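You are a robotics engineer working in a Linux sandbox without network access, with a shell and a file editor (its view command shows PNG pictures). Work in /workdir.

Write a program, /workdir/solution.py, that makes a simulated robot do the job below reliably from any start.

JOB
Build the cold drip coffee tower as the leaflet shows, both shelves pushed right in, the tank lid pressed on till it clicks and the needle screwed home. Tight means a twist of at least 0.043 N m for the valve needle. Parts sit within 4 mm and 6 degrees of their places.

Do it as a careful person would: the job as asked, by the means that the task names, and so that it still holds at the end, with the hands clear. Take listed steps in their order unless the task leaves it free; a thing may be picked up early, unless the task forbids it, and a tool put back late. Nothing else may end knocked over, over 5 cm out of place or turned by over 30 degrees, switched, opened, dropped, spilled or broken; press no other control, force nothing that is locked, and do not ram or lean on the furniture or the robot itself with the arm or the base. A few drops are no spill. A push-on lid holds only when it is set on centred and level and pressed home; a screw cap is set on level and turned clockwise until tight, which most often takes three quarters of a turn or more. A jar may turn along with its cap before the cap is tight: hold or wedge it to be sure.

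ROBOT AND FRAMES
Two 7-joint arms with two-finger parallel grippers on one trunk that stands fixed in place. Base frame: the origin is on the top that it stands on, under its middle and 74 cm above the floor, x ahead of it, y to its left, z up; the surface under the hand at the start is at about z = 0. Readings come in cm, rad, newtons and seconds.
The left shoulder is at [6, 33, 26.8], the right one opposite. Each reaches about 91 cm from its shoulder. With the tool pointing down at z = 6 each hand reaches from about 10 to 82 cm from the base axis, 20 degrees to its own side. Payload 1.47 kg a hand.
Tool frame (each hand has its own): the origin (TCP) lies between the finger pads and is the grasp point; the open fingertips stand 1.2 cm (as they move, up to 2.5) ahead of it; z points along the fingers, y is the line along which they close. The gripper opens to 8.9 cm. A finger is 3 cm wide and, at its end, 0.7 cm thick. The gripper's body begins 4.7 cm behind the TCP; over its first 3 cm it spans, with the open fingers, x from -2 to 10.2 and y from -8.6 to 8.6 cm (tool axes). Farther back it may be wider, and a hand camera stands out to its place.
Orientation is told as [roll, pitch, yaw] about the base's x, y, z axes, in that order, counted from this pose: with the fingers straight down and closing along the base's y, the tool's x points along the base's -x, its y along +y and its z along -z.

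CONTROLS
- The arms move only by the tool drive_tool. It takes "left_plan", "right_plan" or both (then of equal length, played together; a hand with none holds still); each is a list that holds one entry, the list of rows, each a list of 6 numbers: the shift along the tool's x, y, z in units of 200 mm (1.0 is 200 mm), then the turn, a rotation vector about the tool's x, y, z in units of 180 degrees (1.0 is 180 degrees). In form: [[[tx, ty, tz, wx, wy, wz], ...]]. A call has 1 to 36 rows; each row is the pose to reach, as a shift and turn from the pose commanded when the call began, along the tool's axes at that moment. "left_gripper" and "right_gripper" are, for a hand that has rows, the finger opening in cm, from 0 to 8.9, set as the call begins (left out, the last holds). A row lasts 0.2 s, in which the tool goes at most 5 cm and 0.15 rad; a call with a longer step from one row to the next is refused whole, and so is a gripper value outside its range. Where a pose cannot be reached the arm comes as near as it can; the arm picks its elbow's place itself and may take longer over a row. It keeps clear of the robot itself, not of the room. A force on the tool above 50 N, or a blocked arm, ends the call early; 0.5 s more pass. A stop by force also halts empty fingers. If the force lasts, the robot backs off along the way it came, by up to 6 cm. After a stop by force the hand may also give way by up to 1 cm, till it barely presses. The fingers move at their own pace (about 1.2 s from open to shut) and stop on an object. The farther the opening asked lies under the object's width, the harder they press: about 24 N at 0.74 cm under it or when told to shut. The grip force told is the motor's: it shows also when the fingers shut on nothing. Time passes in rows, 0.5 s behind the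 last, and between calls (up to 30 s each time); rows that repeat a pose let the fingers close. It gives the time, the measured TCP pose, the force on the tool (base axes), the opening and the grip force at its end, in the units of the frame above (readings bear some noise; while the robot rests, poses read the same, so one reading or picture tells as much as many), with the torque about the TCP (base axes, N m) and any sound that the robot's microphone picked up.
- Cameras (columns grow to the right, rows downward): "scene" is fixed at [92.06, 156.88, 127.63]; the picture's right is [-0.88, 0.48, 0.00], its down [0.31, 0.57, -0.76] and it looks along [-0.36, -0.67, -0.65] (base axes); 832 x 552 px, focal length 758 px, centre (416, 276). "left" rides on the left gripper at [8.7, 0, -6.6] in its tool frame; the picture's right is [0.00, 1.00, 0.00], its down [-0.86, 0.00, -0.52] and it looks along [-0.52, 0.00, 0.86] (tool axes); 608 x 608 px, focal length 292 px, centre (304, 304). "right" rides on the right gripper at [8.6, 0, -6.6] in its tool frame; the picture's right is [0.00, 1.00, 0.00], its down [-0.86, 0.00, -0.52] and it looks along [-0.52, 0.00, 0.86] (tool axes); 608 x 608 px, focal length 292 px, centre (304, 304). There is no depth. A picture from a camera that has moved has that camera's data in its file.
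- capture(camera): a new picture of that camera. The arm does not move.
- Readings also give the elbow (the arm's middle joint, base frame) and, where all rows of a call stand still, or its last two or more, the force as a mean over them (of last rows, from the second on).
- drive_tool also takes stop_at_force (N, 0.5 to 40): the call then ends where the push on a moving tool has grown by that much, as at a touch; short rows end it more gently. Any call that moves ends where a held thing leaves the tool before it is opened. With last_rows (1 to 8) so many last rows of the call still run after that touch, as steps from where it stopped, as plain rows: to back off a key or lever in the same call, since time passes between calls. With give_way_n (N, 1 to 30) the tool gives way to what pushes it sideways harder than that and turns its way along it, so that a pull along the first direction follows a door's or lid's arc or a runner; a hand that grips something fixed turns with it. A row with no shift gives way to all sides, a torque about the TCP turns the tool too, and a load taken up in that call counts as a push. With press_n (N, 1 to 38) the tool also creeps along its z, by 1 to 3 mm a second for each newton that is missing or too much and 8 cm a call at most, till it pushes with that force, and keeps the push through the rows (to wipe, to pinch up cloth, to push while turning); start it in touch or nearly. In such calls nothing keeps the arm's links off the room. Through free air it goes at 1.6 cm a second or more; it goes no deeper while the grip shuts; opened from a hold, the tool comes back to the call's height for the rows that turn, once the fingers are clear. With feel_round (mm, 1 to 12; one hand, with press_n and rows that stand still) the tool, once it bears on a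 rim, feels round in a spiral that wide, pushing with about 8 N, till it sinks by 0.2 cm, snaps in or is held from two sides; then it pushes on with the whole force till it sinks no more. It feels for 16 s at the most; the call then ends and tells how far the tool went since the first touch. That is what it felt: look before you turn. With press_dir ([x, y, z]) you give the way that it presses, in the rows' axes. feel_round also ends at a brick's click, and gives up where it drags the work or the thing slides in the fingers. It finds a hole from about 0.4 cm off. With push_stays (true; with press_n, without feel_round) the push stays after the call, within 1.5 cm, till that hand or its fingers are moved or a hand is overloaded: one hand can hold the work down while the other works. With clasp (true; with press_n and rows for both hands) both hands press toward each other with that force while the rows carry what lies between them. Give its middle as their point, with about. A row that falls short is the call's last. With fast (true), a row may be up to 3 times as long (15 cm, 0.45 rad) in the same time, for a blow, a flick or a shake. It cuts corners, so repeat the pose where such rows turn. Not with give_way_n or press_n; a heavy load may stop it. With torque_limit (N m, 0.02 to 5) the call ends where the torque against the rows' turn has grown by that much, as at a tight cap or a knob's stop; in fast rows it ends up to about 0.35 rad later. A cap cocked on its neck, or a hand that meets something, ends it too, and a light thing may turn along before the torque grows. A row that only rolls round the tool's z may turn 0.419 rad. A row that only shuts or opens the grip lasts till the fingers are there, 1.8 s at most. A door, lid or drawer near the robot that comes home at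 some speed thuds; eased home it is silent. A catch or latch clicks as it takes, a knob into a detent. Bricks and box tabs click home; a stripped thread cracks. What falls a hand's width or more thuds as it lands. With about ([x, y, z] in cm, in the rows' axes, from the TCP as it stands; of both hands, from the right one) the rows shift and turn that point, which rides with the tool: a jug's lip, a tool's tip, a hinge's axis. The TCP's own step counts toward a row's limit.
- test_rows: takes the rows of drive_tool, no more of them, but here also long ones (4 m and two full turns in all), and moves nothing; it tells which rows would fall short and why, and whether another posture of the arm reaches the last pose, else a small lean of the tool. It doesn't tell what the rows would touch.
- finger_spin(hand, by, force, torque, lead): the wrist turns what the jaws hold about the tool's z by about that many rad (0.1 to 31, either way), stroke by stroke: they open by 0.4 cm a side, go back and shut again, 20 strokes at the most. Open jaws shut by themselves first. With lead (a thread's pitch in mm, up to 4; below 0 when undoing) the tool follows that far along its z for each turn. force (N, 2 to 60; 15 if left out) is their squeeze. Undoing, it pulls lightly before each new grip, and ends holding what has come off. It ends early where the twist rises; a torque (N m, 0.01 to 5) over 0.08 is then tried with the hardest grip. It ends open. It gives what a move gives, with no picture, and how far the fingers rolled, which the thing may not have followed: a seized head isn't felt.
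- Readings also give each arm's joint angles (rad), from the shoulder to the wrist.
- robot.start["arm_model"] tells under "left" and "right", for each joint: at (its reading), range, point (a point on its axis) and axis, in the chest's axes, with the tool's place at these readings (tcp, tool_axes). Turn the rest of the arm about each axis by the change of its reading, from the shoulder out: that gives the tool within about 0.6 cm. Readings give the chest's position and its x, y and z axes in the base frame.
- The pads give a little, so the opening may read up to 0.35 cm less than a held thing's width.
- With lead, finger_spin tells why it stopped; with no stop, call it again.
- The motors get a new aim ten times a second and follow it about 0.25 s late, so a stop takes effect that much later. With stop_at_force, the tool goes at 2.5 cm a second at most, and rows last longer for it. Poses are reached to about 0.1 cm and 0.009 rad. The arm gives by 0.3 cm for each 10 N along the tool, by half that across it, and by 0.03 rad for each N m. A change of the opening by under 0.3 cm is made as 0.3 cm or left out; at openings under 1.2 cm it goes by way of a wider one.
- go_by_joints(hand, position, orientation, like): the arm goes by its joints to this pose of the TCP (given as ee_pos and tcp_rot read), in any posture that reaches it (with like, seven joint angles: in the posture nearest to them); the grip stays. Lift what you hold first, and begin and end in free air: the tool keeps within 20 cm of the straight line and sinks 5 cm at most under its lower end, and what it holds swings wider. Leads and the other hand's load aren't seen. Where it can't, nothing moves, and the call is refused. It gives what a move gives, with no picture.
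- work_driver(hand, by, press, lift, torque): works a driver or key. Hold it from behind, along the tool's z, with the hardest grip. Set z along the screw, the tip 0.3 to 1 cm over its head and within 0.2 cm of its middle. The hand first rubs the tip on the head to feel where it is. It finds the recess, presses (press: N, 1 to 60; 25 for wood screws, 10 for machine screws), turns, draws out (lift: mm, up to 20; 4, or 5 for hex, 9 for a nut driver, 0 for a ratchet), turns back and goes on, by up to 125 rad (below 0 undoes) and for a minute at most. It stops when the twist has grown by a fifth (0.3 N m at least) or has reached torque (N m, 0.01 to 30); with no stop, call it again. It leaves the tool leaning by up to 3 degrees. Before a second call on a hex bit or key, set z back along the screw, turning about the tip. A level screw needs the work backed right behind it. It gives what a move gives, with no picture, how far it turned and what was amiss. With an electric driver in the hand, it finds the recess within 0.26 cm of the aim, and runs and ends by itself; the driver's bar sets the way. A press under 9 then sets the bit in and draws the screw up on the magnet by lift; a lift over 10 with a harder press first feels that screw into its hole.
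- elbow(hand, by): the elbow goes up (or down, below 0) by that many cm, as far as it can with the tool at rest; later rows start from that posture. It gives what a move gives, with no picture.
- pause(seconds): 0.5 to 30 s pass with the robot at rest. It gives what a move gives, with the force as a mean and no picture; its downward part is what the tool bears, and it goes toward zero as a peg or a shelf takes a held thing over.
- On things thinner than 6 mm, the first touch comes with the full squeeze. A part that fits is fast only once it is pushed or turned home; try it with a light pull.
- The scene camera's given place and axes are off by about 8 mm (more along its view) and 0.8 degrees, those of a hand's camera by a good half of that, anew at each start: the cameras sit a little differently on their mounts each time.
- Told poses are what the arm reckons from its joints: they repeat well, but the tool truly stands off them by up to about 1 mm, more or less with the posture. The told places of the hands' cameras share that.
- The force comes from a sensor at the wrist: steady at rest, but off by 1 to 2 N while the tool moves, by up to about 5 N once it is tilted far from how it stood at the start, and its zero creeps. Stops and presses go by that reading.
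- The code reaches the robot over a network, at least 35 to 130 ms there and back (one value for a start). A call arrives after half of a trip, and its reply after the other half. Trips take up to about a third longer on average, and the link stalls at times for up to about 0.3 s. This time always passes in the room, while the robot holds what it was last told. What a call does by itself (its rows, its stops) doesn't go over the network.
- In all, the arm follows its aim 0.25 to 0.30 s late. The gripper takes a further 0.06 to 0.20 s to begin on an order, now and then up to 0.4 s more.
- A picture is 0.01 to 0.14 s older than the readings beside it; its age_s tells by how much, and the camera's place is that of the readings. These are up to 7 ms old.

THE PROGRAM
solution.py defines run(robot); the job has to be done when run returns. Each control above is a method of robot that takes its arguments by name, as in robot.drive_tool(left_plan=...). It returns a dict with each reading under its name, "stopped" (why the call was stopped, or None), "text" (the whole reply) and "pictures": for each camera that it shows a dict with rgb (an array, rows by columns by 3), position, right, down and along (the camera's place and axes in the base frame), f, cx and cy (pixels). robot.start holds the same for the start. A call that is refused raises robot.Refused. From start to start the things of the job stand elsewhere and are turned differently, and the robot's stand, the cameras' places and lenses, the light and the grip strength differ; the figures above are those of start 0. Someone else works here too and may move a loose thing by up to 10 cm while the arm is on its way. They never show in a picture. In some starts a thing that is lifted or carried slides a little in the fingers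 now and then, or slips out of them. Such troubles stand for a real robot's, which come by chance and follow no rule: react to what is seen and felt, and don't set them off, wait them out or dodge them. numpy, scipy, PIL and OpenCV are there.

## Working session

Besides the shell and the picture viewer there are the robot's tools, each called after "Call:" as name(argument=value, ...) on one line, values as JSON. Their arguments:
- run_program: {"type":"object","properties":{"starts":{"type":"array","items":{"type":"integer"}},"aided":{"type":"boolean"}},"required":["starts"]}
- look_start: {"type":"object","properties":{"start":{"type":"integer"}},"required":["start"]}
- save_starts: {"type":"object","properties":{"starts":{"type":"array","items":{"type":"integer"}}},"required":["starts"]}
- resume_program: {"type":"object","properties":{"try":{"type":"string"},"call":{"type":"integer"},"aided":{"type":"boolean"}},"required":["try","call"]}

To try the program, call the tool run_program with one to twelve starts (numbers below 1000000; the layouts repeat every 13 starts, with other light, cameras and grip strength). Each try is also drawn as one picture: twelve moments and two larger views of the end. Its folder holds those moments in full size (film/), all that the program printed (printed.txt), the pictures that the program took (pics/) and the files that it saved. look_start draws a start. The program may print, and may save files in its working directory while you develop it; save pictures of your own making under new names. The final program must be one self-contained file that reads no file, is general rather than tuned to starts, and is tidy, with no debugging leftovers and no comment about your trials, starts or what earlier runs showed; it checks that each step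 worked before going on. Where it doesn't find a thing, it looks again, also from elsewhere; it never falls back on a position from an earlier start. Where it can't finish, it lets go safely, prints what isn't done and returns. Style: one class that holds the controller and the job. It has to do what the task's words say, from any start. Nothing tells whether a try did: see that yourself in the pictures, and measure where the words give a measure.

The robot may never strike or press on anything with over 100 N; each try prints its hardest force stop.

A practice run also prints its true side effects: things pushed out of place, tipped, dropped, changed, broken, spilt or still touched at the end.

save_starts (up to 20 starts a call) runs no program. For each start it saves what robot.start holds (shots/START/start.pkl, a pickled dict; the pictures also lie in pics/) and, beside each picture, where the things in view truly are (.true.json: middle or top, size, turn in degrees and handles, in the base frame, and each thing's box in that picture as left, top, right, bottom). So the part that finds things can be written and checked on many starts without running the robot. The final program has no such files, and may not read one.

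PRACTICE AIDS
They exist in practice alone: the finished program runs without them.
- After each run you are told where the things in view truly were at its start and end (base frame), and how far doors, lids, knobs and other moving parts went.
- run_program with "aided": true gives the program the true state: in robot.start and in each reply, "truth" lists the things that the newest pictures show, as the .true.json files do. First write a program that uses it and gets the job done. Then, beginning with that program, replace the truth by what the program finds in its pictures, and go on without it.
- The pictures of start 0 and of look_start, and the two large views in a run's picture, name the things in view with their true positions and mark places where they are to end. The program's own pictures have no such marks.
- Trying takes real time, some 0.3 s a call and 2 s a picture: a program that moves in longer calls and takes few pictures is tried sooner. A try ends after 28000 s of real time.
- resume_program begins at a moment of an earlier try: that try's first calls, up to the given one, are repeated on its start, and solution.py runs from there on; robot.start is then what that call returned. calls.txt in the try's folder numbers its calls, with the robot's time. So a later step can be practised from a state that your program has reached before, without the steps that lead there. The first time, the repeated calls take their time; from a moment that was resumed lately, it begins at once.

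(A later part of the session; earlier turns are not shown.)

```bash
cd /workdir; sed -n 411,820p dev/job.py
```

```text
        self.line(shifted(goal, UP * (depth + 2)))
        if self.line(shifted(goal, UP * (depth + 0.35)), step=0.4, stop_at_force=4):
            raise RuntimeError("something is in its way")
        goal = self.settle(shifted(goal, UP * (depth + 0.35))) @ goal
        for x, y in ((0, 0), (1, 0), (-1, 0), (0, 1), (0, -1), (2, 0), (-2, 0)):
            aside = stride * apply(standing((0, 0, 0), yaw_of(goal)), (x, y, 0))
            self.line(shifted(goal, aside + UP * (depth + 0.35)), step=0.5)
            self.line(shifted(goal, aside - 0.4 * UP), step=0.1, stop_at_force=3)
            high = (self.measured() @ self.hold)[2, 3] - place[2, 3]
            self.note("lowered", (x, y), high, self.reading("ft_force"))
            if high < (0.8 if self.held in UPRIGHTS else min(0.35, depth / 2)):
                return
            self.line(shifted(goal, aside + UP * (depth + 0.35)), step=0.5)
        raise RuntimeError("it does not go in")

    def table_spots(self, middle, spacing):
        """Points of a grid round `middle` that are surely on the table."""
        spots = middle * [1, 1, 0] + spacing * np.array([(i, j, 0) for i in range(-12, 13) for j in range(-12, 13)])
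        return spots[(spots[:, :2] @ self.table[:, :2].T + self.table[:, 2]).max(axis=1) < 1]

    def set_down(self, builder, site=None):
        """Puts the held part on a free spot that the building arm reaches well, away from the tower's site."""
        site = self.things["base"][:3, 3] if site is None else site
        name, spots = self.held, self.table_spots(site, 3.5)
        if name in UPRIGHTS:
            return self.plant(name, "block")
        faults = [np.abs(self.reach_to(spots, builder) - 42) - 10, self.reach_to(spots) - 62,
                  32 - self.reach_to(spots, HANDS[builder == "left"]), 24 - np.linalg.norm(spots, axis=1),
                  22 - np.linalg.norm(spots - site, axis=1), 2 * (9 - distance_to(self.obstacles(), spots + UP))]
        costs = 0.1 * (np.maximum(faults, 0) ** 2).sum(axis=0)
        best = np.argsort(costs)[:12]
        rest = resting(kind_of(name)) if self.lay is None else righted(name, self.hold)
        rest = self.lay if rest is None else rest
        places = [standing(spots[i], yaw) @ rest for i in best for yaw in TURNS[::2]]
        routes = [[shifted(place @ np.linalg.inv(self.hold), UP * z) for z in (9, 4, 0)] for place in places]
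        index = self.go(routes, FULL_OPEN, costs=np.repeat(costs[best], 6), least=1.5)
        self.ways_out = [self.aim]
        self.line(routes[index][1])
        self.line(shifted(routes[index][2], -0.4 * UP), step=0.25, stop_at_force=3)
        self.let_go(self.width + 2)
        self.things[name] = places[index]
        self.back_out()
        if has_fallen(name, rest):
            self.astray[name] = places[index][:3, 3] * [1, 1, 0]

    def fetch(self, name):
        """The other arm brings over a part that the building arm cannot take."""
        builder = self.hand
        self.park()
        self.swap_hands()
        try:
            self.pick(name)
            self.set_down(builder)
        finally:
            self.back_out()
            self.park()
            self.hand = builder

    # ---- the base ----

    def make_room(self):
        """Slides the base outward if it stands too near the arm to build on; tells whether it did."""
        base = self.things["base"]
        if self.reach_to(base[:3, 3]) > 27:
            return False
        balls, options = balls_round("base"), []
        for spot in self.table_spots(base[:3, 3], 1.5):
            swept = apply(base, balls[:, :3]) + np.linspace(0.3, 1, 6)[:, None, None] * (spot - base[:3, 3])
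            blocking, cost = [], 0.2 * np.linalg.norm(spot - base[:3, 3]) + 0.5 * max(0, 33 - self.reach_to(spot))
            for name, pose in self.things.items():
                shape = self.solids_of(name, pose)
                near = distance_to(shape, spot + 2 * UP) < (0 if name in ORDER[:2] and not has_fallen(name, pose) else 11)
                if name != "base" and (near or distance_to(shape, swept).min() < 2.8):
                    blocking.append(name)
            if self.reach_to(spot) > 27.5 and set(blocking) <= set(LOOSE):
                options.append((cost + 3 * len(blocking), blocking, spot))
        if not options:
            return False
        _, blocking, spot = min(options, key=lambda option: option[0])
        self.note("site", spot, blocking)
        for name in blocking:
            self.pick(name)
            self.set_down(self.hand, spot)
        self.drag_base(spot)
        return True

    def drag_base(self, spot):
        """Takes the base by the wall of its hollow and slides it to a spot, bearing part of its weight."""
        way = spot - self.things["base"][:3, 3]
        self.grasp("base", [way / 3, 2 * way / 3, way, way + 9 * UP])
        start, rise, free = self.aim, 0.3, self.reading("ft_force")
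        if np.linalg.norm(self.things["base"][:3, 3] + way - spot) < 1:
            self.line(shifted(start, rise * UP))
            for share in np.linspace(0, 1, int(np.linalg.norm(way) / 2) + 2)[1:]:
                blocked = self.line(shifted(start, share * way + rise * UP), step=0.3, stop_at_force=20)
                drag = self.reading("ft_force") - free
                self.note("drag", share, rise, drag, blocked)
                if blocked or np.linalg.norm(drag) > 20:
                    break
                rise = np.clip(rise + 0.02 * (drag[2] + 5), 0.2, 0.8)
        self.things["base"] = shifted(self.things["base"], (self.measured() - start)[:3, 3] * [1, 1, 0])
        self.grip(GRIPS["base"][0] + 1.5)
        self.ways_out = [shifted(self.aim, 9 * UP)]
        self.back_out()
        self.locate("base")

    def shelf_route(self, base, name, hold):
        goal = base @ frame(UP * SHELVES[name]) @ np.linalg.inv(hold)
        return [shifted(goal, -out * base[:3, 1]) for out in (9, 4.5, 0)]

    def choose_front(self):
        """The base is the same from both sides: the front is where the shelves go in with most room."""
        sides = [self.things["base"] @ standing((0, 0, 0), yaw) for yaw in (0, np.pi)]
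        hold = np.linalg.inv(grasps_of("shelf")[0][0])
        for base in sorted(sides, key=lambda side: abs(self.reach_to(apply(side, (0, -10, 0))) - 45)):
            try:
                for name in SHELVES:
                    self.choose([self.shelf_route(base, name, hold)], GRIPS["shelf"][0], UPRIGHTS)
            except RuntimeError:
                continue
            self.things["base"] = base
            return
        raise RuntimeError("the shelves cannot be pushed in from either side")

    # ---- building ----

    def line_up(self, places, depth, top, back, near):
        """Goes to where the held thing and its support are seen together; gives the best of some places."""
        routes = []
        for place in places:
            goal = place @ np.linalg.inv(self.hold)
            above = shifted(goal, UP * (top + 3 - place[2, 3]))
            routes.append([shifted(above, -back * heading(yaw_of(goal))), above, shifted(goal, UP * depth), goal])
        place = places[self.go(routes, float(self.reading("opening")), near, least=-0.5)]
        self.ways_out = [self.aim]
        view = self.look()
        self.check_hold(view)
        return place, view

    def check_support(self, view, name, slack):
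        """Measures the part that the hand is lined up with, from elsewhere if need be."""
        if self.refit(view, name, slack):
            return
        lined_up, opening, self.ways_out = self.aim, float(self.reading("opening")), []
        if self.seen_in_place(name, slack):
            self.go([[lined_up]], opening, [name], least=-0.5)
            self.ways_out = [self.aim]
            return
        if self.built == ["base"]:
            self.measure_base()
        raise RuntimeError(f"the {name} is not where it was")

    def neighbours(self, name):
        """The parts of the tower that the hand has to come close to with this one."""
        return [part for part in self.built if part not in UPRIGHTS or name == "collar"]

    def place_of(self, name):
        """Where a part belongs, going by the part that bears it."""
        if name in SEATS:
            support, depth = SEATS[name]
            return frame(self.things[support][:3, 3] + UP * (height_of(support) - depth))
        return self.things["base"] @ frame((UPRIGHTS[name], 0, 0.9) if name in UPRIGHTS else UP * SHELVES[name])

    def is_placed(self, name):
        return name in self.things and np.abs(self.things[name] - self.place_of(name))[:3, 3].max() < 0.35

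    def stack(self, name):
        """Sets a round part into the one below it; the needle is let go a little short of its thread."""
        (support, depth), short = SEATS[name], 1.1 * (name == "needle")
        between = name in ("collar", "glass", "basket", "plate", "nozzle")
        yaws = yaw_of(self.things["base"]) - yaw_of(np.linalg.inv(self.hold)) + TURNS[::6 if between else 1]
        top = max(self.things[part][2, 3] + height_of(part) for part in self.built)
        place, view = self.line_up([standing(self.place_of(name)[:3, 3] + short * UP, yaw) for yaw in yaws],
                                   depth - short, top, 0 if short else 6, self.neighbours(name))
        self.check_support(view, support, [0.15, 0.15, 0, 0, 0, 0])
        place[:3, 3] = self.place_of(name)[:3, 3]
        self.lower(shifted(place, short * UP), depth - short, 0.3 if short else 0.11)
        self.let_go(self.width + 1.0)
        self.things[name] = place
        self.back_out()

    def seen_in_place(self, name, slack):
        """Measures a part of the tower from new viewpoints; tells whether it is there."""
        top = self.things[name][:3, 3] + UP * height_of(name)
        return any(self.refit(view, name, slack) for yaws in (TURNS[:6], TURNS[6:])
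                   for view in self.view_point(top, 26, top[2] + 4, yaws))

    def check_seat(self, name):
        slack = {"upright": [0.2, 0.2, 0.3, 0, 0, 0.02], "shelf": [0.1, 0.3, 0.05, 0, 0, 0.02]}.get(kind_of(name), [0.3, 0.3, 0.3, 0, 0, 0])
        if not self.refit(self.look(), name, slack) and not self.seen_in_place(name, slack):
            self.astray[name] = self.things.pop(name)[:3, 3] * [1, 1, 0]
            raise RuntimeError("it is not to be seen in its place")
        if not self.is_placed(name):
            raise RuntimeError("it does not sit right")

    def plant(self, name, support="base"):
        """Stands an upright in its slot of the base, or back in the parts block."""
        places = [self.place_of(name)] if support == "base" else self.free_slots(name)
        place, view = self.line_up(places, 1.7, height_of(support), 0, [support, "carafe", "ring"])
        slot = np.linalg.inv(self.things[support]) @ place
        self.check_support(view, support, [0.05, 0.05, 0, 0, 0, 0.002])
        self.lower(self.things[support] @ slot, 1.7)
        self.let_go(self.width + 1.8)
        self.things[name], self.ways_out = self.things[support] @ slot, []
        self.line(self.aim @ frame(-7 * UP))

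    def slide(self, name):
        """Pushes a shelf into the slots of the uprights, a little higher or lower where it sticks."""
        base = self.things["base"]
        inward = base[:3, 1]
        route = self.shelf_route(base, name, self.hold)
        if route[0][:3, 2] @ inward < 0:
            raise OutOfReach("it needs another grip")
        self.go([route], GRIPS["shelf"][0], self.built)
        self.check_hold(self.look())
        out, _, goal = self.shelf_route(base, name, self.hold)
        self.line(shifted(goal, -6.8 * inward))
        self.ways_out = [out]
        if self.line(shifted(goal, -4.3 * inward), step=0.3, stop_at_force=4):
            raise RuntimeError("it does not go between the uprights")
        error = self.settle(shifted(goal, -4.3 * inward))
        for rise in (0, 0.08, -0.08, 0.16, -0.16):
            goal = error @ self.shelf_route(base, name, self.hold)[-1]
            self.line(shifted(self.aim, UP * (goal[2, 3] + rise - self.aim[2, 3])))
            self.line(shifted(goal, rise * UP + 0.25 * inward), step=0.12, stop_at_force=4)
            self.check_hold(self.look())
            self.note("slid", rise, (np.linalg.inv(base) @ self.measured() @ self.hold)[:3, 3], self.reading("ft_force") @ base[:3, :3])
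            if (np.linalg.inv(base) @ self.measured() @ self.hold)[1, 3] > -0.1:
                break
            self.line(shifted(self.aim, -0.8 * inward), step=0.2)
        else:
            raise RuntimeError("it sticks in the slots")
        self.let_go(4.5)
        self.things[name], self.ways_out = base @ frame(UP * (SHELVES[name] - 0.03)), []
        self.line(shifted(self.aim, 1.5 * UP - 5 * inward))

    def clicked(self):
        return "snap" in self.sounds or "click" in self.sounds

    def press_lid(self):
        """Presses the lid on with the shut fingers, harder each time, till it has clicked."""
        if self.clicked():
            return
        self.grip(0)
        touches = [tool_pose(self.things["lid"][:3, 3] + UP * (1.6 + tip_length(0)), yaw) for yaw in TURNS]
        touch = touches[self.go([[shifted(pose, 3 * UP), pose] for pose in touches], 0, ["lid"])]
        self.ways_out = [self.aim]
        self.line(shifted(touch, 0.7 * UP))
        self.line(shifted(touch, -0.6 * UP), step=0.1, stop_at_force=3)
        for force in (10, 16, 22, 30, 38):
            if not self.clicked():
                self.call("drive_tool", **{f"{self.hand}_plan": [[[0] * 6] * 4]}, press_n=force)
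        self.aims[self.hand] = self.measured()
        self.back_out()
        if not self.clicked():
            raise RuntimeError("it did not click")

    def screw_needle(self):
        """Screws the needle home in short strokes, pressing so that the tank holds against the twist."""
        self.grip(4.0)
        level = self.things["lid"][2, 3] + 1.6 + 0.9 + tip_length(GRIPS["needle"][0])
        axis = self.things["needle"][:3, 3] * [1, 1, 0] + UP * level
        routes = [[tool_pose(axis + 3 * UP, yaw)] + [tool_pose(axis, yaw + turn) for turn in (0, 0.7, 0, -0.7)] for yaw in TURNS]
        yaw = TURNS[self.go(routes, 4.0, ["needle", "lid"])]
        self.ways_out = [self.aim]
        self.check_support(self.look(), "needle", [0.1, 0.1, 0.3, 0, 0, 0])
        axis[:2] = self.things["needle"][:2, 3]
        if self.line(tool_pose(axis, yaw), step=0.3, stop_at_force=4):
            raise RuntimeError("the fingers do not go round its head")
        aside, inward, seated, twists = np.zeros(3), self.things["base"][:3, 1], False, [0.0]
        for _ in range(45):
            self.line(tool_pose(axis, yaw + 0.7))
            if abs(self.grip(0) - GRIPS["needle"][0]) > 0.45:
                self.grip(3.6)
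                raise RuntimeError("its head is not between the fingers")
            self.line(tool_pose(axis + aside - UP * (0.8 if seated else 0.35), yaw - 0.7), hold=3)
            push, twist = self.reading("ft_force"), self.reading("torque")[2]
            self.line(tool_pose(axis + aside, yaw - 0.7), opening=3.6, hold=3)
            push, twist = push - self.reading("ft_force"), twist - self.reading("torque")[2]
            self.note("stroke", seated, aside @ self.things["base"][:3, :3], push @ self.things["base"][:3, :3], twist)
            twists += [twist] * seated
            if np.mean(twists[-2:]) > AMPLE_TWIST or len(twists) > 7:
                break
            seated = bool(twist > 0.028)
            # The hand is kept bearing lightly inward, so that the strokes do not work the shelf out.
            aside = np.clip(aside + 0.04 * (push + 0.4 * inward) * [1, 1, 0], -0.25, 0.25)
        self.back_out()
        home = self.things["needle"][2, 3] = self.things["lid"][2, 3] + 1.6 - 7.0
        self.check_support(self.look(), "needle", [0.1, 0.1, 0.3, 0, 0, 0])
        if self.things["needle"][2, 3] > home + 0.35:
            raise RuntimeError("it is not home")
        if np.convolve(twists, (0.5, 0.5)).max() < LEAST_TWIST:
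            raise RuntimeError("it did not come tight")

    def shelf_is_in(self, name):
        """Looks from the front at whether a shelf is right in."""
        base, yaws = self.things["base"], TURNS
        for _ in range(3):
            views = self.view_point(apply(base, (0, -3.5, SHELVES[name])), 27, SHELVES[name] + 3, yaws)
            if views and self.refit(views[0], name, [0.2, 0.4, 0.02, 0, 0, 0.05]):
                place = np.linalg.inv(base) @ self.things[name]
                self.note("shelf", name, place)
                return place[1, 3] - 5.2 * abs(yaw_of(place)) > -0.22
            yaws = self.other_yaws()
        return False

    def push_shelves(self):
        """Takes a shelf that has worked loose by its tab, which squares it, and pushes it back in."""
        base = self.things["base"]
        inward = base[:3, 1]
        for name, level in SHELVES.items():
            if self.shelf_is_in(name):
                continue
            self.grip(4.5)
            grasps = [base @ tool_pose((0, -3.8, level + 0.9), side * np.pi / 2, -side * lean)
                      @ frame((1.5 * side, 0, -tip_length(GRIPS["shelf"][0]))) for side in (1, -1) for lean in (0.4, 0.6, 0.85)]
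            grasp = grasps[self.go([[shifted(pose, UP - 4 * inward), pose] for pose in grasps], 4.5, [name])]
            self.ways_out = [self.aim]
            if not self.line(grasp, step=0.5, hold=2, stop_at_force=4):
                self.grip(0)
                self.line(shifted(grasp, 0.6 * inward), step=0.1, stop_at_force=5)
                self.grip(4.5)
            self.back_out()
            if not self.shelf_is_in(name):
                raise RuntimeError(f"the {name} is not right in")

    def assemble(self, name):
        """Takes a part to its place; after a mishap it looks again, takes a new grip or seeks the part."""
        for attempt in range(9):
            try:
                if name in self.astray:
                    self.hunt(name, self.astray[name])
                if not self.is_placed(name):
                    if not self.held:
                        self.pick(name)
                    if self.lay is not None and name in SEATS:
                        self.set_down(self.hand)
                        continue
                    (self.stack if name in SEATS else self.plant if name in UPRIGHTS else self.slide)(name)
                self.check_seat(name)
                self.built.append(name)
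                return
            except RuntimeError as trouble:
                print(f"{name}: {trouble}")
                hopeless = isinstance(trouble, OutOfReach) and (self.held is None or name not in UPRIGHTS)
            try:
                self.back_out()
                if self.held and (hopeless or attempt % 2):
                    self.set_down(self.hand)
                elif not self.held and hopeless and attempt % 2 and name in self.things:
                    self.fetch(name)
            except RuntimeError as trouble:
                print(f"{name}: {trouble}")
        raise RuntimeError(f"the {name} is not in its place")

    def persist(self, subject, step):
        """Does a step, anew after a mishap."""
        for _ in range(3):
            try:
                for name, last in list(self.astray.items()):
                    self.hunt(name, last)
                return step()
            except RuntimeError as trouble:
                print(f"{subject}: {trouble}")
            self.back_out()
            if self.held:
                self.set_down(self.hand)
        raise RuntimeError(f"the work on the {subject} failed")

    def build(self):
        views = self.survey()
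        for _ in range(3):
            if not self.persist("base", self.make_room):
                break
            views = []
        self.measure_base(views)
        for name in ORDER:
            self.sounds = ""
            self.assemble(name)
            if name == "lid":
                self.persist(name, self.press_lid)
        self.persist("needle", self.screw_needle)
        self.persist("shelves", self.push_shelves)

    def put_away(self):
        """Puts down what the hand still holds and takes it clear."""
        for step in (self.back_out, lambda: self.held and self.set_down(self.hand), self.park):
            try:
                step()
            except (RuntimeError, self.robot.Refused) as trouble:
                print(f"clearing away: {trouble}")

    def work(self):
        try:
            self.build()
            print("The tower is built.")
        except (RuntimeError, self.robot.Refused) as trouble:
            missing = [name for name in ORDER if name not in self.built]
            print(f"Not finished: {trouble}. Parts not in place: {', '.join(missing) or 'none'}.")
        self.put_away()
```

```bash
cd /workdir; cat dev/dbg.py dev/full.py dev/slip.py dev/tip.py dev/all.sh dev/k.py dev/ed.py dev/ov.py
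```

```text
import pickle,time,os,glob,traceback
import job
from job import *
np.set_printoptions(precision=2,suppress=True,linewidth=200)
def fmt(a):
    if isinstance(a,np.ndarray) and a.shape==(4,4): return f"[{a[0,3]:.2f} {a[1,3]:.2f} {a[2,3]:.2f} y{np.degrees(yaw_of(a)):.1f} t{np.degrees(np.arccos(min(1,abs(a[2,2])))):.1f}]"
    if isinstance(a,(float,np.floating)): return f"{a:.2f}"
    return str(a)
class Dbg(Job):
    ncall=0; loud=False
    def __init__(s,robot):
        Job.__init__(s,robot); job.print=s.say
    def note(s,*a):
        t=' '.join([f"#{s.ncall}",*map(fmt,a)])
        open('log.txt','a').write(t+'\n')
        if s.loud: print(t)
    def say(s,*a):
        s.note(*a)
        if not s.loud: print(' '.join([f"#{s.ncall}",*map(fmt,a)])[:170])
    def call(s,control,**a):
        before=s.reading('joint angles'); n=s.state.get('time')
        try: o=Job.call(s,control,**a)
        except (RuntimeError,s.robot.Refused) as e:
            s.ncall+=isinstance(e,RuntimeError); (s.note if 'no way' in str(e) else s.say)('CALL',control,str(e)[:150]); s.note('   from',before,'to',np.array(a.get('like',0))); raise
        s.ncall+=1
        if control=='go_by_joints':
            q=s.reading('joint angles'); d=np.abs(s.arm_balls(q)[1]-s.arm_balls(np.array(a['like']))[1]).max()
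            if o['stopped'] or d>5: s.note('GO off by',d,'from',before,'plan',np.array(a['like']),'got',q,o['stopped'])
        if control=='capture' and a['camera']=='scene': pickle.dump(o['pictures']['scene'],open('scene.pkl','wb'))
        elif control=='capture':
            h=a['camera']; pic=dict(o['pictures'][h]); pic.update(truth=o.get('truth'),tool=s.measured(h),opening=float(s.reading('opening',h)),hand=h,q=s.reading('joint angles',h),things=dict(s.things),held=s.held,hold=s.hold,mount=s.mounts[h])
            pic['rgb']=cv2.imencode('.png',np.ascontiguousarray(pic['rgb']))[1]
            pickle.dump(pic,open(f'v{s.ncall:03d}.pkl','wb'))
        x=s.extra()
        if any(w in x for w in('leant','heard: th','heard: cr','passed its limit','above','blocked','left the','short by')): s.say('!!',control,x)
        return o
    def extra(s):
        x=[l[:160] for l in s.state['text'].split('\n') if not l.startswith(('time','left_','right_','chest','left joints','right joints','hardest'))]
        return ' / '.join(x).replace('the force on the tool changed by as much as was asked; the commanded pose now lies on the row','FORCE')
    def sh(s,tag=''):
        h=s.hand; o=s.state
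        s.say(f"{tag} p{o[h+'_ee_pos']} e{s.measured()[:3,3]-s.aim[:3,3]} F{o[h+'_ft_force']} T{o[h+'_torque']} w{o[h+'_opening']} g{o[h+'_gripper_force']} {s.extra()}")
    def ts(s,*ks):
        tr=s.state.get('truth') or []
        if tr: s.note('   TRUE',' | '.join(f"{t['name'].split()[-1]} {t['centre'][:2]} z{t['foot_top_z']} y{t['yaw']} t{t['tilt']}" for t in tr if t['name'].split()[-1] in ks))
    def check_hold(s,view):
        s.ts(kind_of(s.held)); Job.check_hold(s,view); s.note('   belief',s.measured()@s.hold)
    def check_seat(s,name):
        try: Job.check_seat(s,name)
        finally: s.ts(kind_of(name))
    def save(s,name):
        d={k:v for k,v in s.__dict__.items() if k not in('robot','state')}
        pickle.dump(d,open(f'st_{name.replace(" ","")}.pkl','wb')); s.note('SAVED',name,s.state['time'])
    def restore(s,run,name):
        s.__dict__.update(pickle.load(open(f'/workdir/runs/{run}/st_{name.replace(" ","")}.pkl','rb')))
    def lose(s):
        s.say('LOST',s.held,s.measured()@s.hold); Job.lose(s)
    def hunt(s,name,last):
        try: Job.hunt(s,name,last)
        finally: s.ts(kind_of(name))
    def assemble(s,name): s.save(name); Job.assemble(s,name)
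    def shelf_is_in(s,name):
        r=Job.shelf_is_in(s,name); s.ts('shelf','tank','base','needle'); return r
    def screw_needle(s): s.save('screw'); Job.screw_needle(s)
    def rest(s,name):
        for n in ORDER[ORDER.index(name):]:
            s.sounds=''; s.assemble(n)
            if n=='lid': s.persist('lid',s.press_lid)
        s.persist('needle',s.screw_needle); s.persist('shelves',s.push_shelves); s.park()
    def attempt(s,f,*a):
        t=time.process_time()
        try: f(*a); s.say('DONE',f'cpu {time.process_time()-t:.0f}')
        except RuntimeError as e: s.say('GAVE UP',e,[x.name for x in traceback.extract_tb(e.__traceback__)[1:]])
import sys
sys.path.insert(0,'/workdir/dev')
from dbg import *
def run(robot):
    s=Dbg(robot); s.attempt(s.work)
import sys
sys.path.insert(0,'/workdir/dev')
from dbg import *
class Slip(Dbg):
    def plan(s,n):
        s.r=np.random.default_rng(int(abs(s.state['left_joint angles'][0]+s.state['right_joint angles'][1])*1e4)+int(s.state['pictures']['scene']['rgb'].sum()%1000))
        s.slips={str(k):str(s.r.choice(['lift','carry'])) for k in s.r.choice(ORDER,n,replace=False)}; s.say('SLIPS',s.slips)
    def fall(s):
        name=s.held; del s.slips[name]; s.say('INJECT',name,s.measured()@s.hold); s.held=None
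        s.line(shifted(s.aim,UP*.5+.5*heading(s.r.uniform(0,6.3))),opening=min(8.9,s.width+2.5),hold=3); s.held=name; s.lose()
    def back_out(s):
        if s.held and s.slips.get(s.held)=='lift' and s.ways_out:
            s.line(shifted(s.aim,UP*s.r.uniform(0,5))); s.fall()
        Dbg.back_out(s)
    def travel(s,way):
        if s.held and s.slips.get(s.held)=='carry':
            Dbg.travel(s,[way[0],way[0]+(way[1]-way[0])*s.r.uniform(.1,.7)]); s.fall()
        return Dbg.travel(s,way)
def run(robot):
    s=Slip(robot); s.plan(2); s.attempt(s.work)
import sys
sys.path.insert(0,'/workdir/dev')
from dbg import *
def run(robot):
    s=Dbg(robot); s.attempt(go,s)
def go(s):
    views=s.survey(); s.save('surveyed'); s.measure_base(views) if s.reach_to(s.things['base'][:3,3])>27 else 0
    rng=np.random.default_rng(int(s.robot.start['pictures']['scene']['rgb'].sum()%100000))
    names=list(rng.choice(['tank','glass','basket','carafe'],3,replace=False))+list(rng.choice(['plate','nozzle','collar','lid','ring'],1))+['first upright']
    for name in map(str,names):
        try:
            s.pick(name); here=s.measured()@s.hold; mid=apply(here,UP*height_of(name)/2)
            if name in UPRIGHTS:
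                spots=s.table_spots(s.things['base'][:3,3],3.); d=distance_to(s.obstacles(),spots+UP); ok=(s.reach_to(spots)>25)&(s.reach_to(spots)<60)&(np.linalg.norm(spots,axis=1)>20)&(s.reach_to(spots,HANDS[s.hand=='left'])>20)
                inner=-(spots[:,:2]@s.table[:,:2].T+s.table[:,2]).max(1); spot=spots[np.argmax(np.minimum(d,inner+6)*ok)]
                poses=[standing(spot+UP*2,y)@frame(rotation=spin('y',.25))@np.linalg.inv(s.hold) for y in TURNS]
            else:
                poses=[standing(mid*[1,1,0]+UP*(height_of(name)/2+4.5),y)@frame(rotation=spin('y',a))@frame(-UP*height_of(name)/2)@standing((0,0,0),-yaw_of(np.linalg.inv(s.hold)))@np.linalg.inv(s.hold) for y in TURNS for a in (1.0,-1.0)]
            s.go([[p] for p in poses],FULL_OPEN,least=.5,costs=rng.uniform(0,3,len(poses)))
            s.held=None; s.line(s.aim,opening=8.9,hold=4); s.line(s.aim@frame(-6*UP)); s.held=name
            try: s.lose()
            except RuntimeError: pass
        except RuntimeError as e:
            s.say('ERR',name,e); s.back_out(); continue
        res='FAILED'; hist=[]
        for k in range(5):
            try:
                if not s.held:
                    s.pick(name); hist.append('up' if s.lay is None else f"{np.degrees(np.arccos(s.lay[2,2])):.0f}w{s.width:.1f}")
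                lay=s.lay; s.set_down(s.hand); s.look(); s.ts(kind_of(name))
                if lay is None or name in UPRIGHTS: res='OK'; break
            except RuntimeError as e:
                hist.append(str(e)[:30]); s.back_out()
                if 'nowhere' in str(e): break
        t=[t['tilt'] for t in s.state['truth'] if t['name'].split()[-1]==kind_of(name)]
        s.say('RESULT',name,res,hist,t)
        if s.held: s.let_go(8.9)
        s.astray.clear()
export OMP_NUM_THREADS=1 OPENBLAS_NUM_THREADS=1
python3 ${1:-/tmp/k.py} 0 1 2 3 4 5 > /tmp/k1.txt 2>&1 &  python3 ${1:-/tmp/k.py} 6 7 8 9 10 11 12 > /tmp/k2.txt 2>&1; wait; cat /tmp/k1.txt /tmp/k2.txt
import sys,os; sys.path.insert(0,'/workdir/dev'); os.environ['OMP_NUM_THREADS']='1'
from fake import *
import traceback
F=fake(Job)
for st in map(int,sys.argv[1:]):
    s=F(st); t=time.time(); s.now=''
    try:
        s.build()
        print(st,'ok',len(s.looks),'missed views',s.nov,f'{time.time()-t:.0f}s dist {s.robot.dist:.0f}',*s.odd,flush=True)
    except RuntimeError as e: print(st,'FAILED',s.now,s.held,e,[f.name for f in traceback.extract_tb(e.__traceback__)[2:]],flush=True)
def sub(fn,a,b):
    fn='/workdir/dev/'+fn; s=open(fn).read(); assert s.count(a)==1,(fn,a,s.count(a)); open(fn,'w').write(s.replace(a,b))
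def method(fn,name,new):
    """replace a whole method"""
    import re
    fn='/workdir/dev/'+fn; s=open(fn).read(); i=s.index(f'    def {name}(self'); m=re.search(r'\n\n(    def |    # ----|    @|\n)|\Z',s[i:]); j=i+m.start()
    open(fn,'w').write(s[:i]+new.strip('\n')+(s[j:] if j<len(s) else '\n'))
"""ov.py run call[:name,name[:zoom]] ... -> /tmp/a.png ; overlays of the program's own belief"""
import sys,glob; sys.path.insert(0,'/workdir/dev')
from offline import *
from job import *
def load(run,call):
    d=sorted(glob.glob(f'/workdir/runs/{int(run):03d}_*'))[0] if '_' not in str(run) else glob.glob(f'/workdir/runs/*{run}')[0]
    p=pickle.load(open(f'{d}/v{int(call):03d}.pkl','rb'))
    if p['rgb'].ndim<3: p['rgb']=cv2.imdecode(p['rgb'],1)
    p['run']=d
    return p
@lru_cache(None)
def tints_of(d):
    s=Job(R()); st=int(d.split('start')[1])%13; s.robot.start=pickle.load(open(f'/workdir/shots/{st}/start.pkl','rb'))
    for f in sorted(glob.glob(d+'/v*.pkl'))[:2]:
        p=load(d.split('/')[-1],f[-7:-4]); del p['run']; setup(p,s)
    return s.table_tints
class R:
    class Refused(Exception): pass
    def __init__(r): r.start=pickle.load(open('/workdir/shots/0/start.pkl','rb'))
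    def capture(r,camera):
        p=r.p; T=p['tool']
        return {'pictures':{camera:p},camera+'_ee_pos':T[:3,3],camera+'_tcp_rot':Rotation.from_matrix(T[:3,:3]@TOOL_DOWN).as_euler('xyz'),camera+'_opening':p['opening'],camera+'_joint angles':p['q']}
def setup(p,s=None):
    s=s or Job(R()); s.robot.p=p
    if p['hand'] not in s.table_tints and 'run' in p: s.table_tints.update(tints_of(p['run']))
    pass; s.hand=p['hand']; s.things=dict(p['things']); s.held=p['held']; s.hold=p['hold']; s.mounts[s.hand]=p['mount']
    return s,s.look()
def crop(s,v,p,items,size=500,pad=14,dots=True):
    pts=[s.project(v,apply(T,s.visible_edges(v,n,T)[:,:3])) for n,T in items]
    allp=np.vstack(pts+[np.zeros((0,2))])
    if len(allp): c=(allp.min(0)+allp.max(0))/2; h=np.ptp(allp,axis=0).max()/2+pad
    else: c=np.array([304,304]); h=304
    z=size/2/h; M=np.array([[z,0,size/2-z*c[0]],[0,z,size/2-z*c[1]]])
    im=cv2.warpAffine(np.ascontiguousarray(p['rgb']),M,(size,size),flags=cv2.INTER_CUBIC)
    if dots:
        for q,col in zip(pts,[(255,0,0),(0,255,0),(255,0,255),(0,255,255)]*4):
            for x,y in q@M[:,:2].T+M[:,2]: cv2.circle(im,(int(round(x*16)),int(round(y*16))),14,col,-1,cv2.LINE_AA,4)
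    return im
def sheet(ims,cols=3,fn='/tmp/a.png'):
    cols=min(cols,len(ims)); ims=ims+[np.zeros_like(ims[0])]*(-len(ims)%cols)
    cv2.imwrite(fn,np.vstack([np.hstack(ims[i:i+cols]) for i in range(0,len(ims),cols)])[...,::-1])
if __name__=='__main__':
    ims=[]
    for a in sys.argv[2:]:
        c,*r=a.split(':'); p=load(sys.argv[1],c); s,v=setup(p); names=r[0].replace('_',' ').split(',') if r else []
        ims.append(crop(s,v,p,[(n,v['tool']@s.hold if n==s.held else s.things[n]) for n in names],dots=len(r)<2))
    sheet(ims)
```

```bash
cd /workdir; cp dev/full.py solution.py; cp dev/k.py /tmp/k.py; (cd dev; timeout 900 bash all.sh > /tmp/all.txt 2>&1 &) ; echo started
```

```text
started
```

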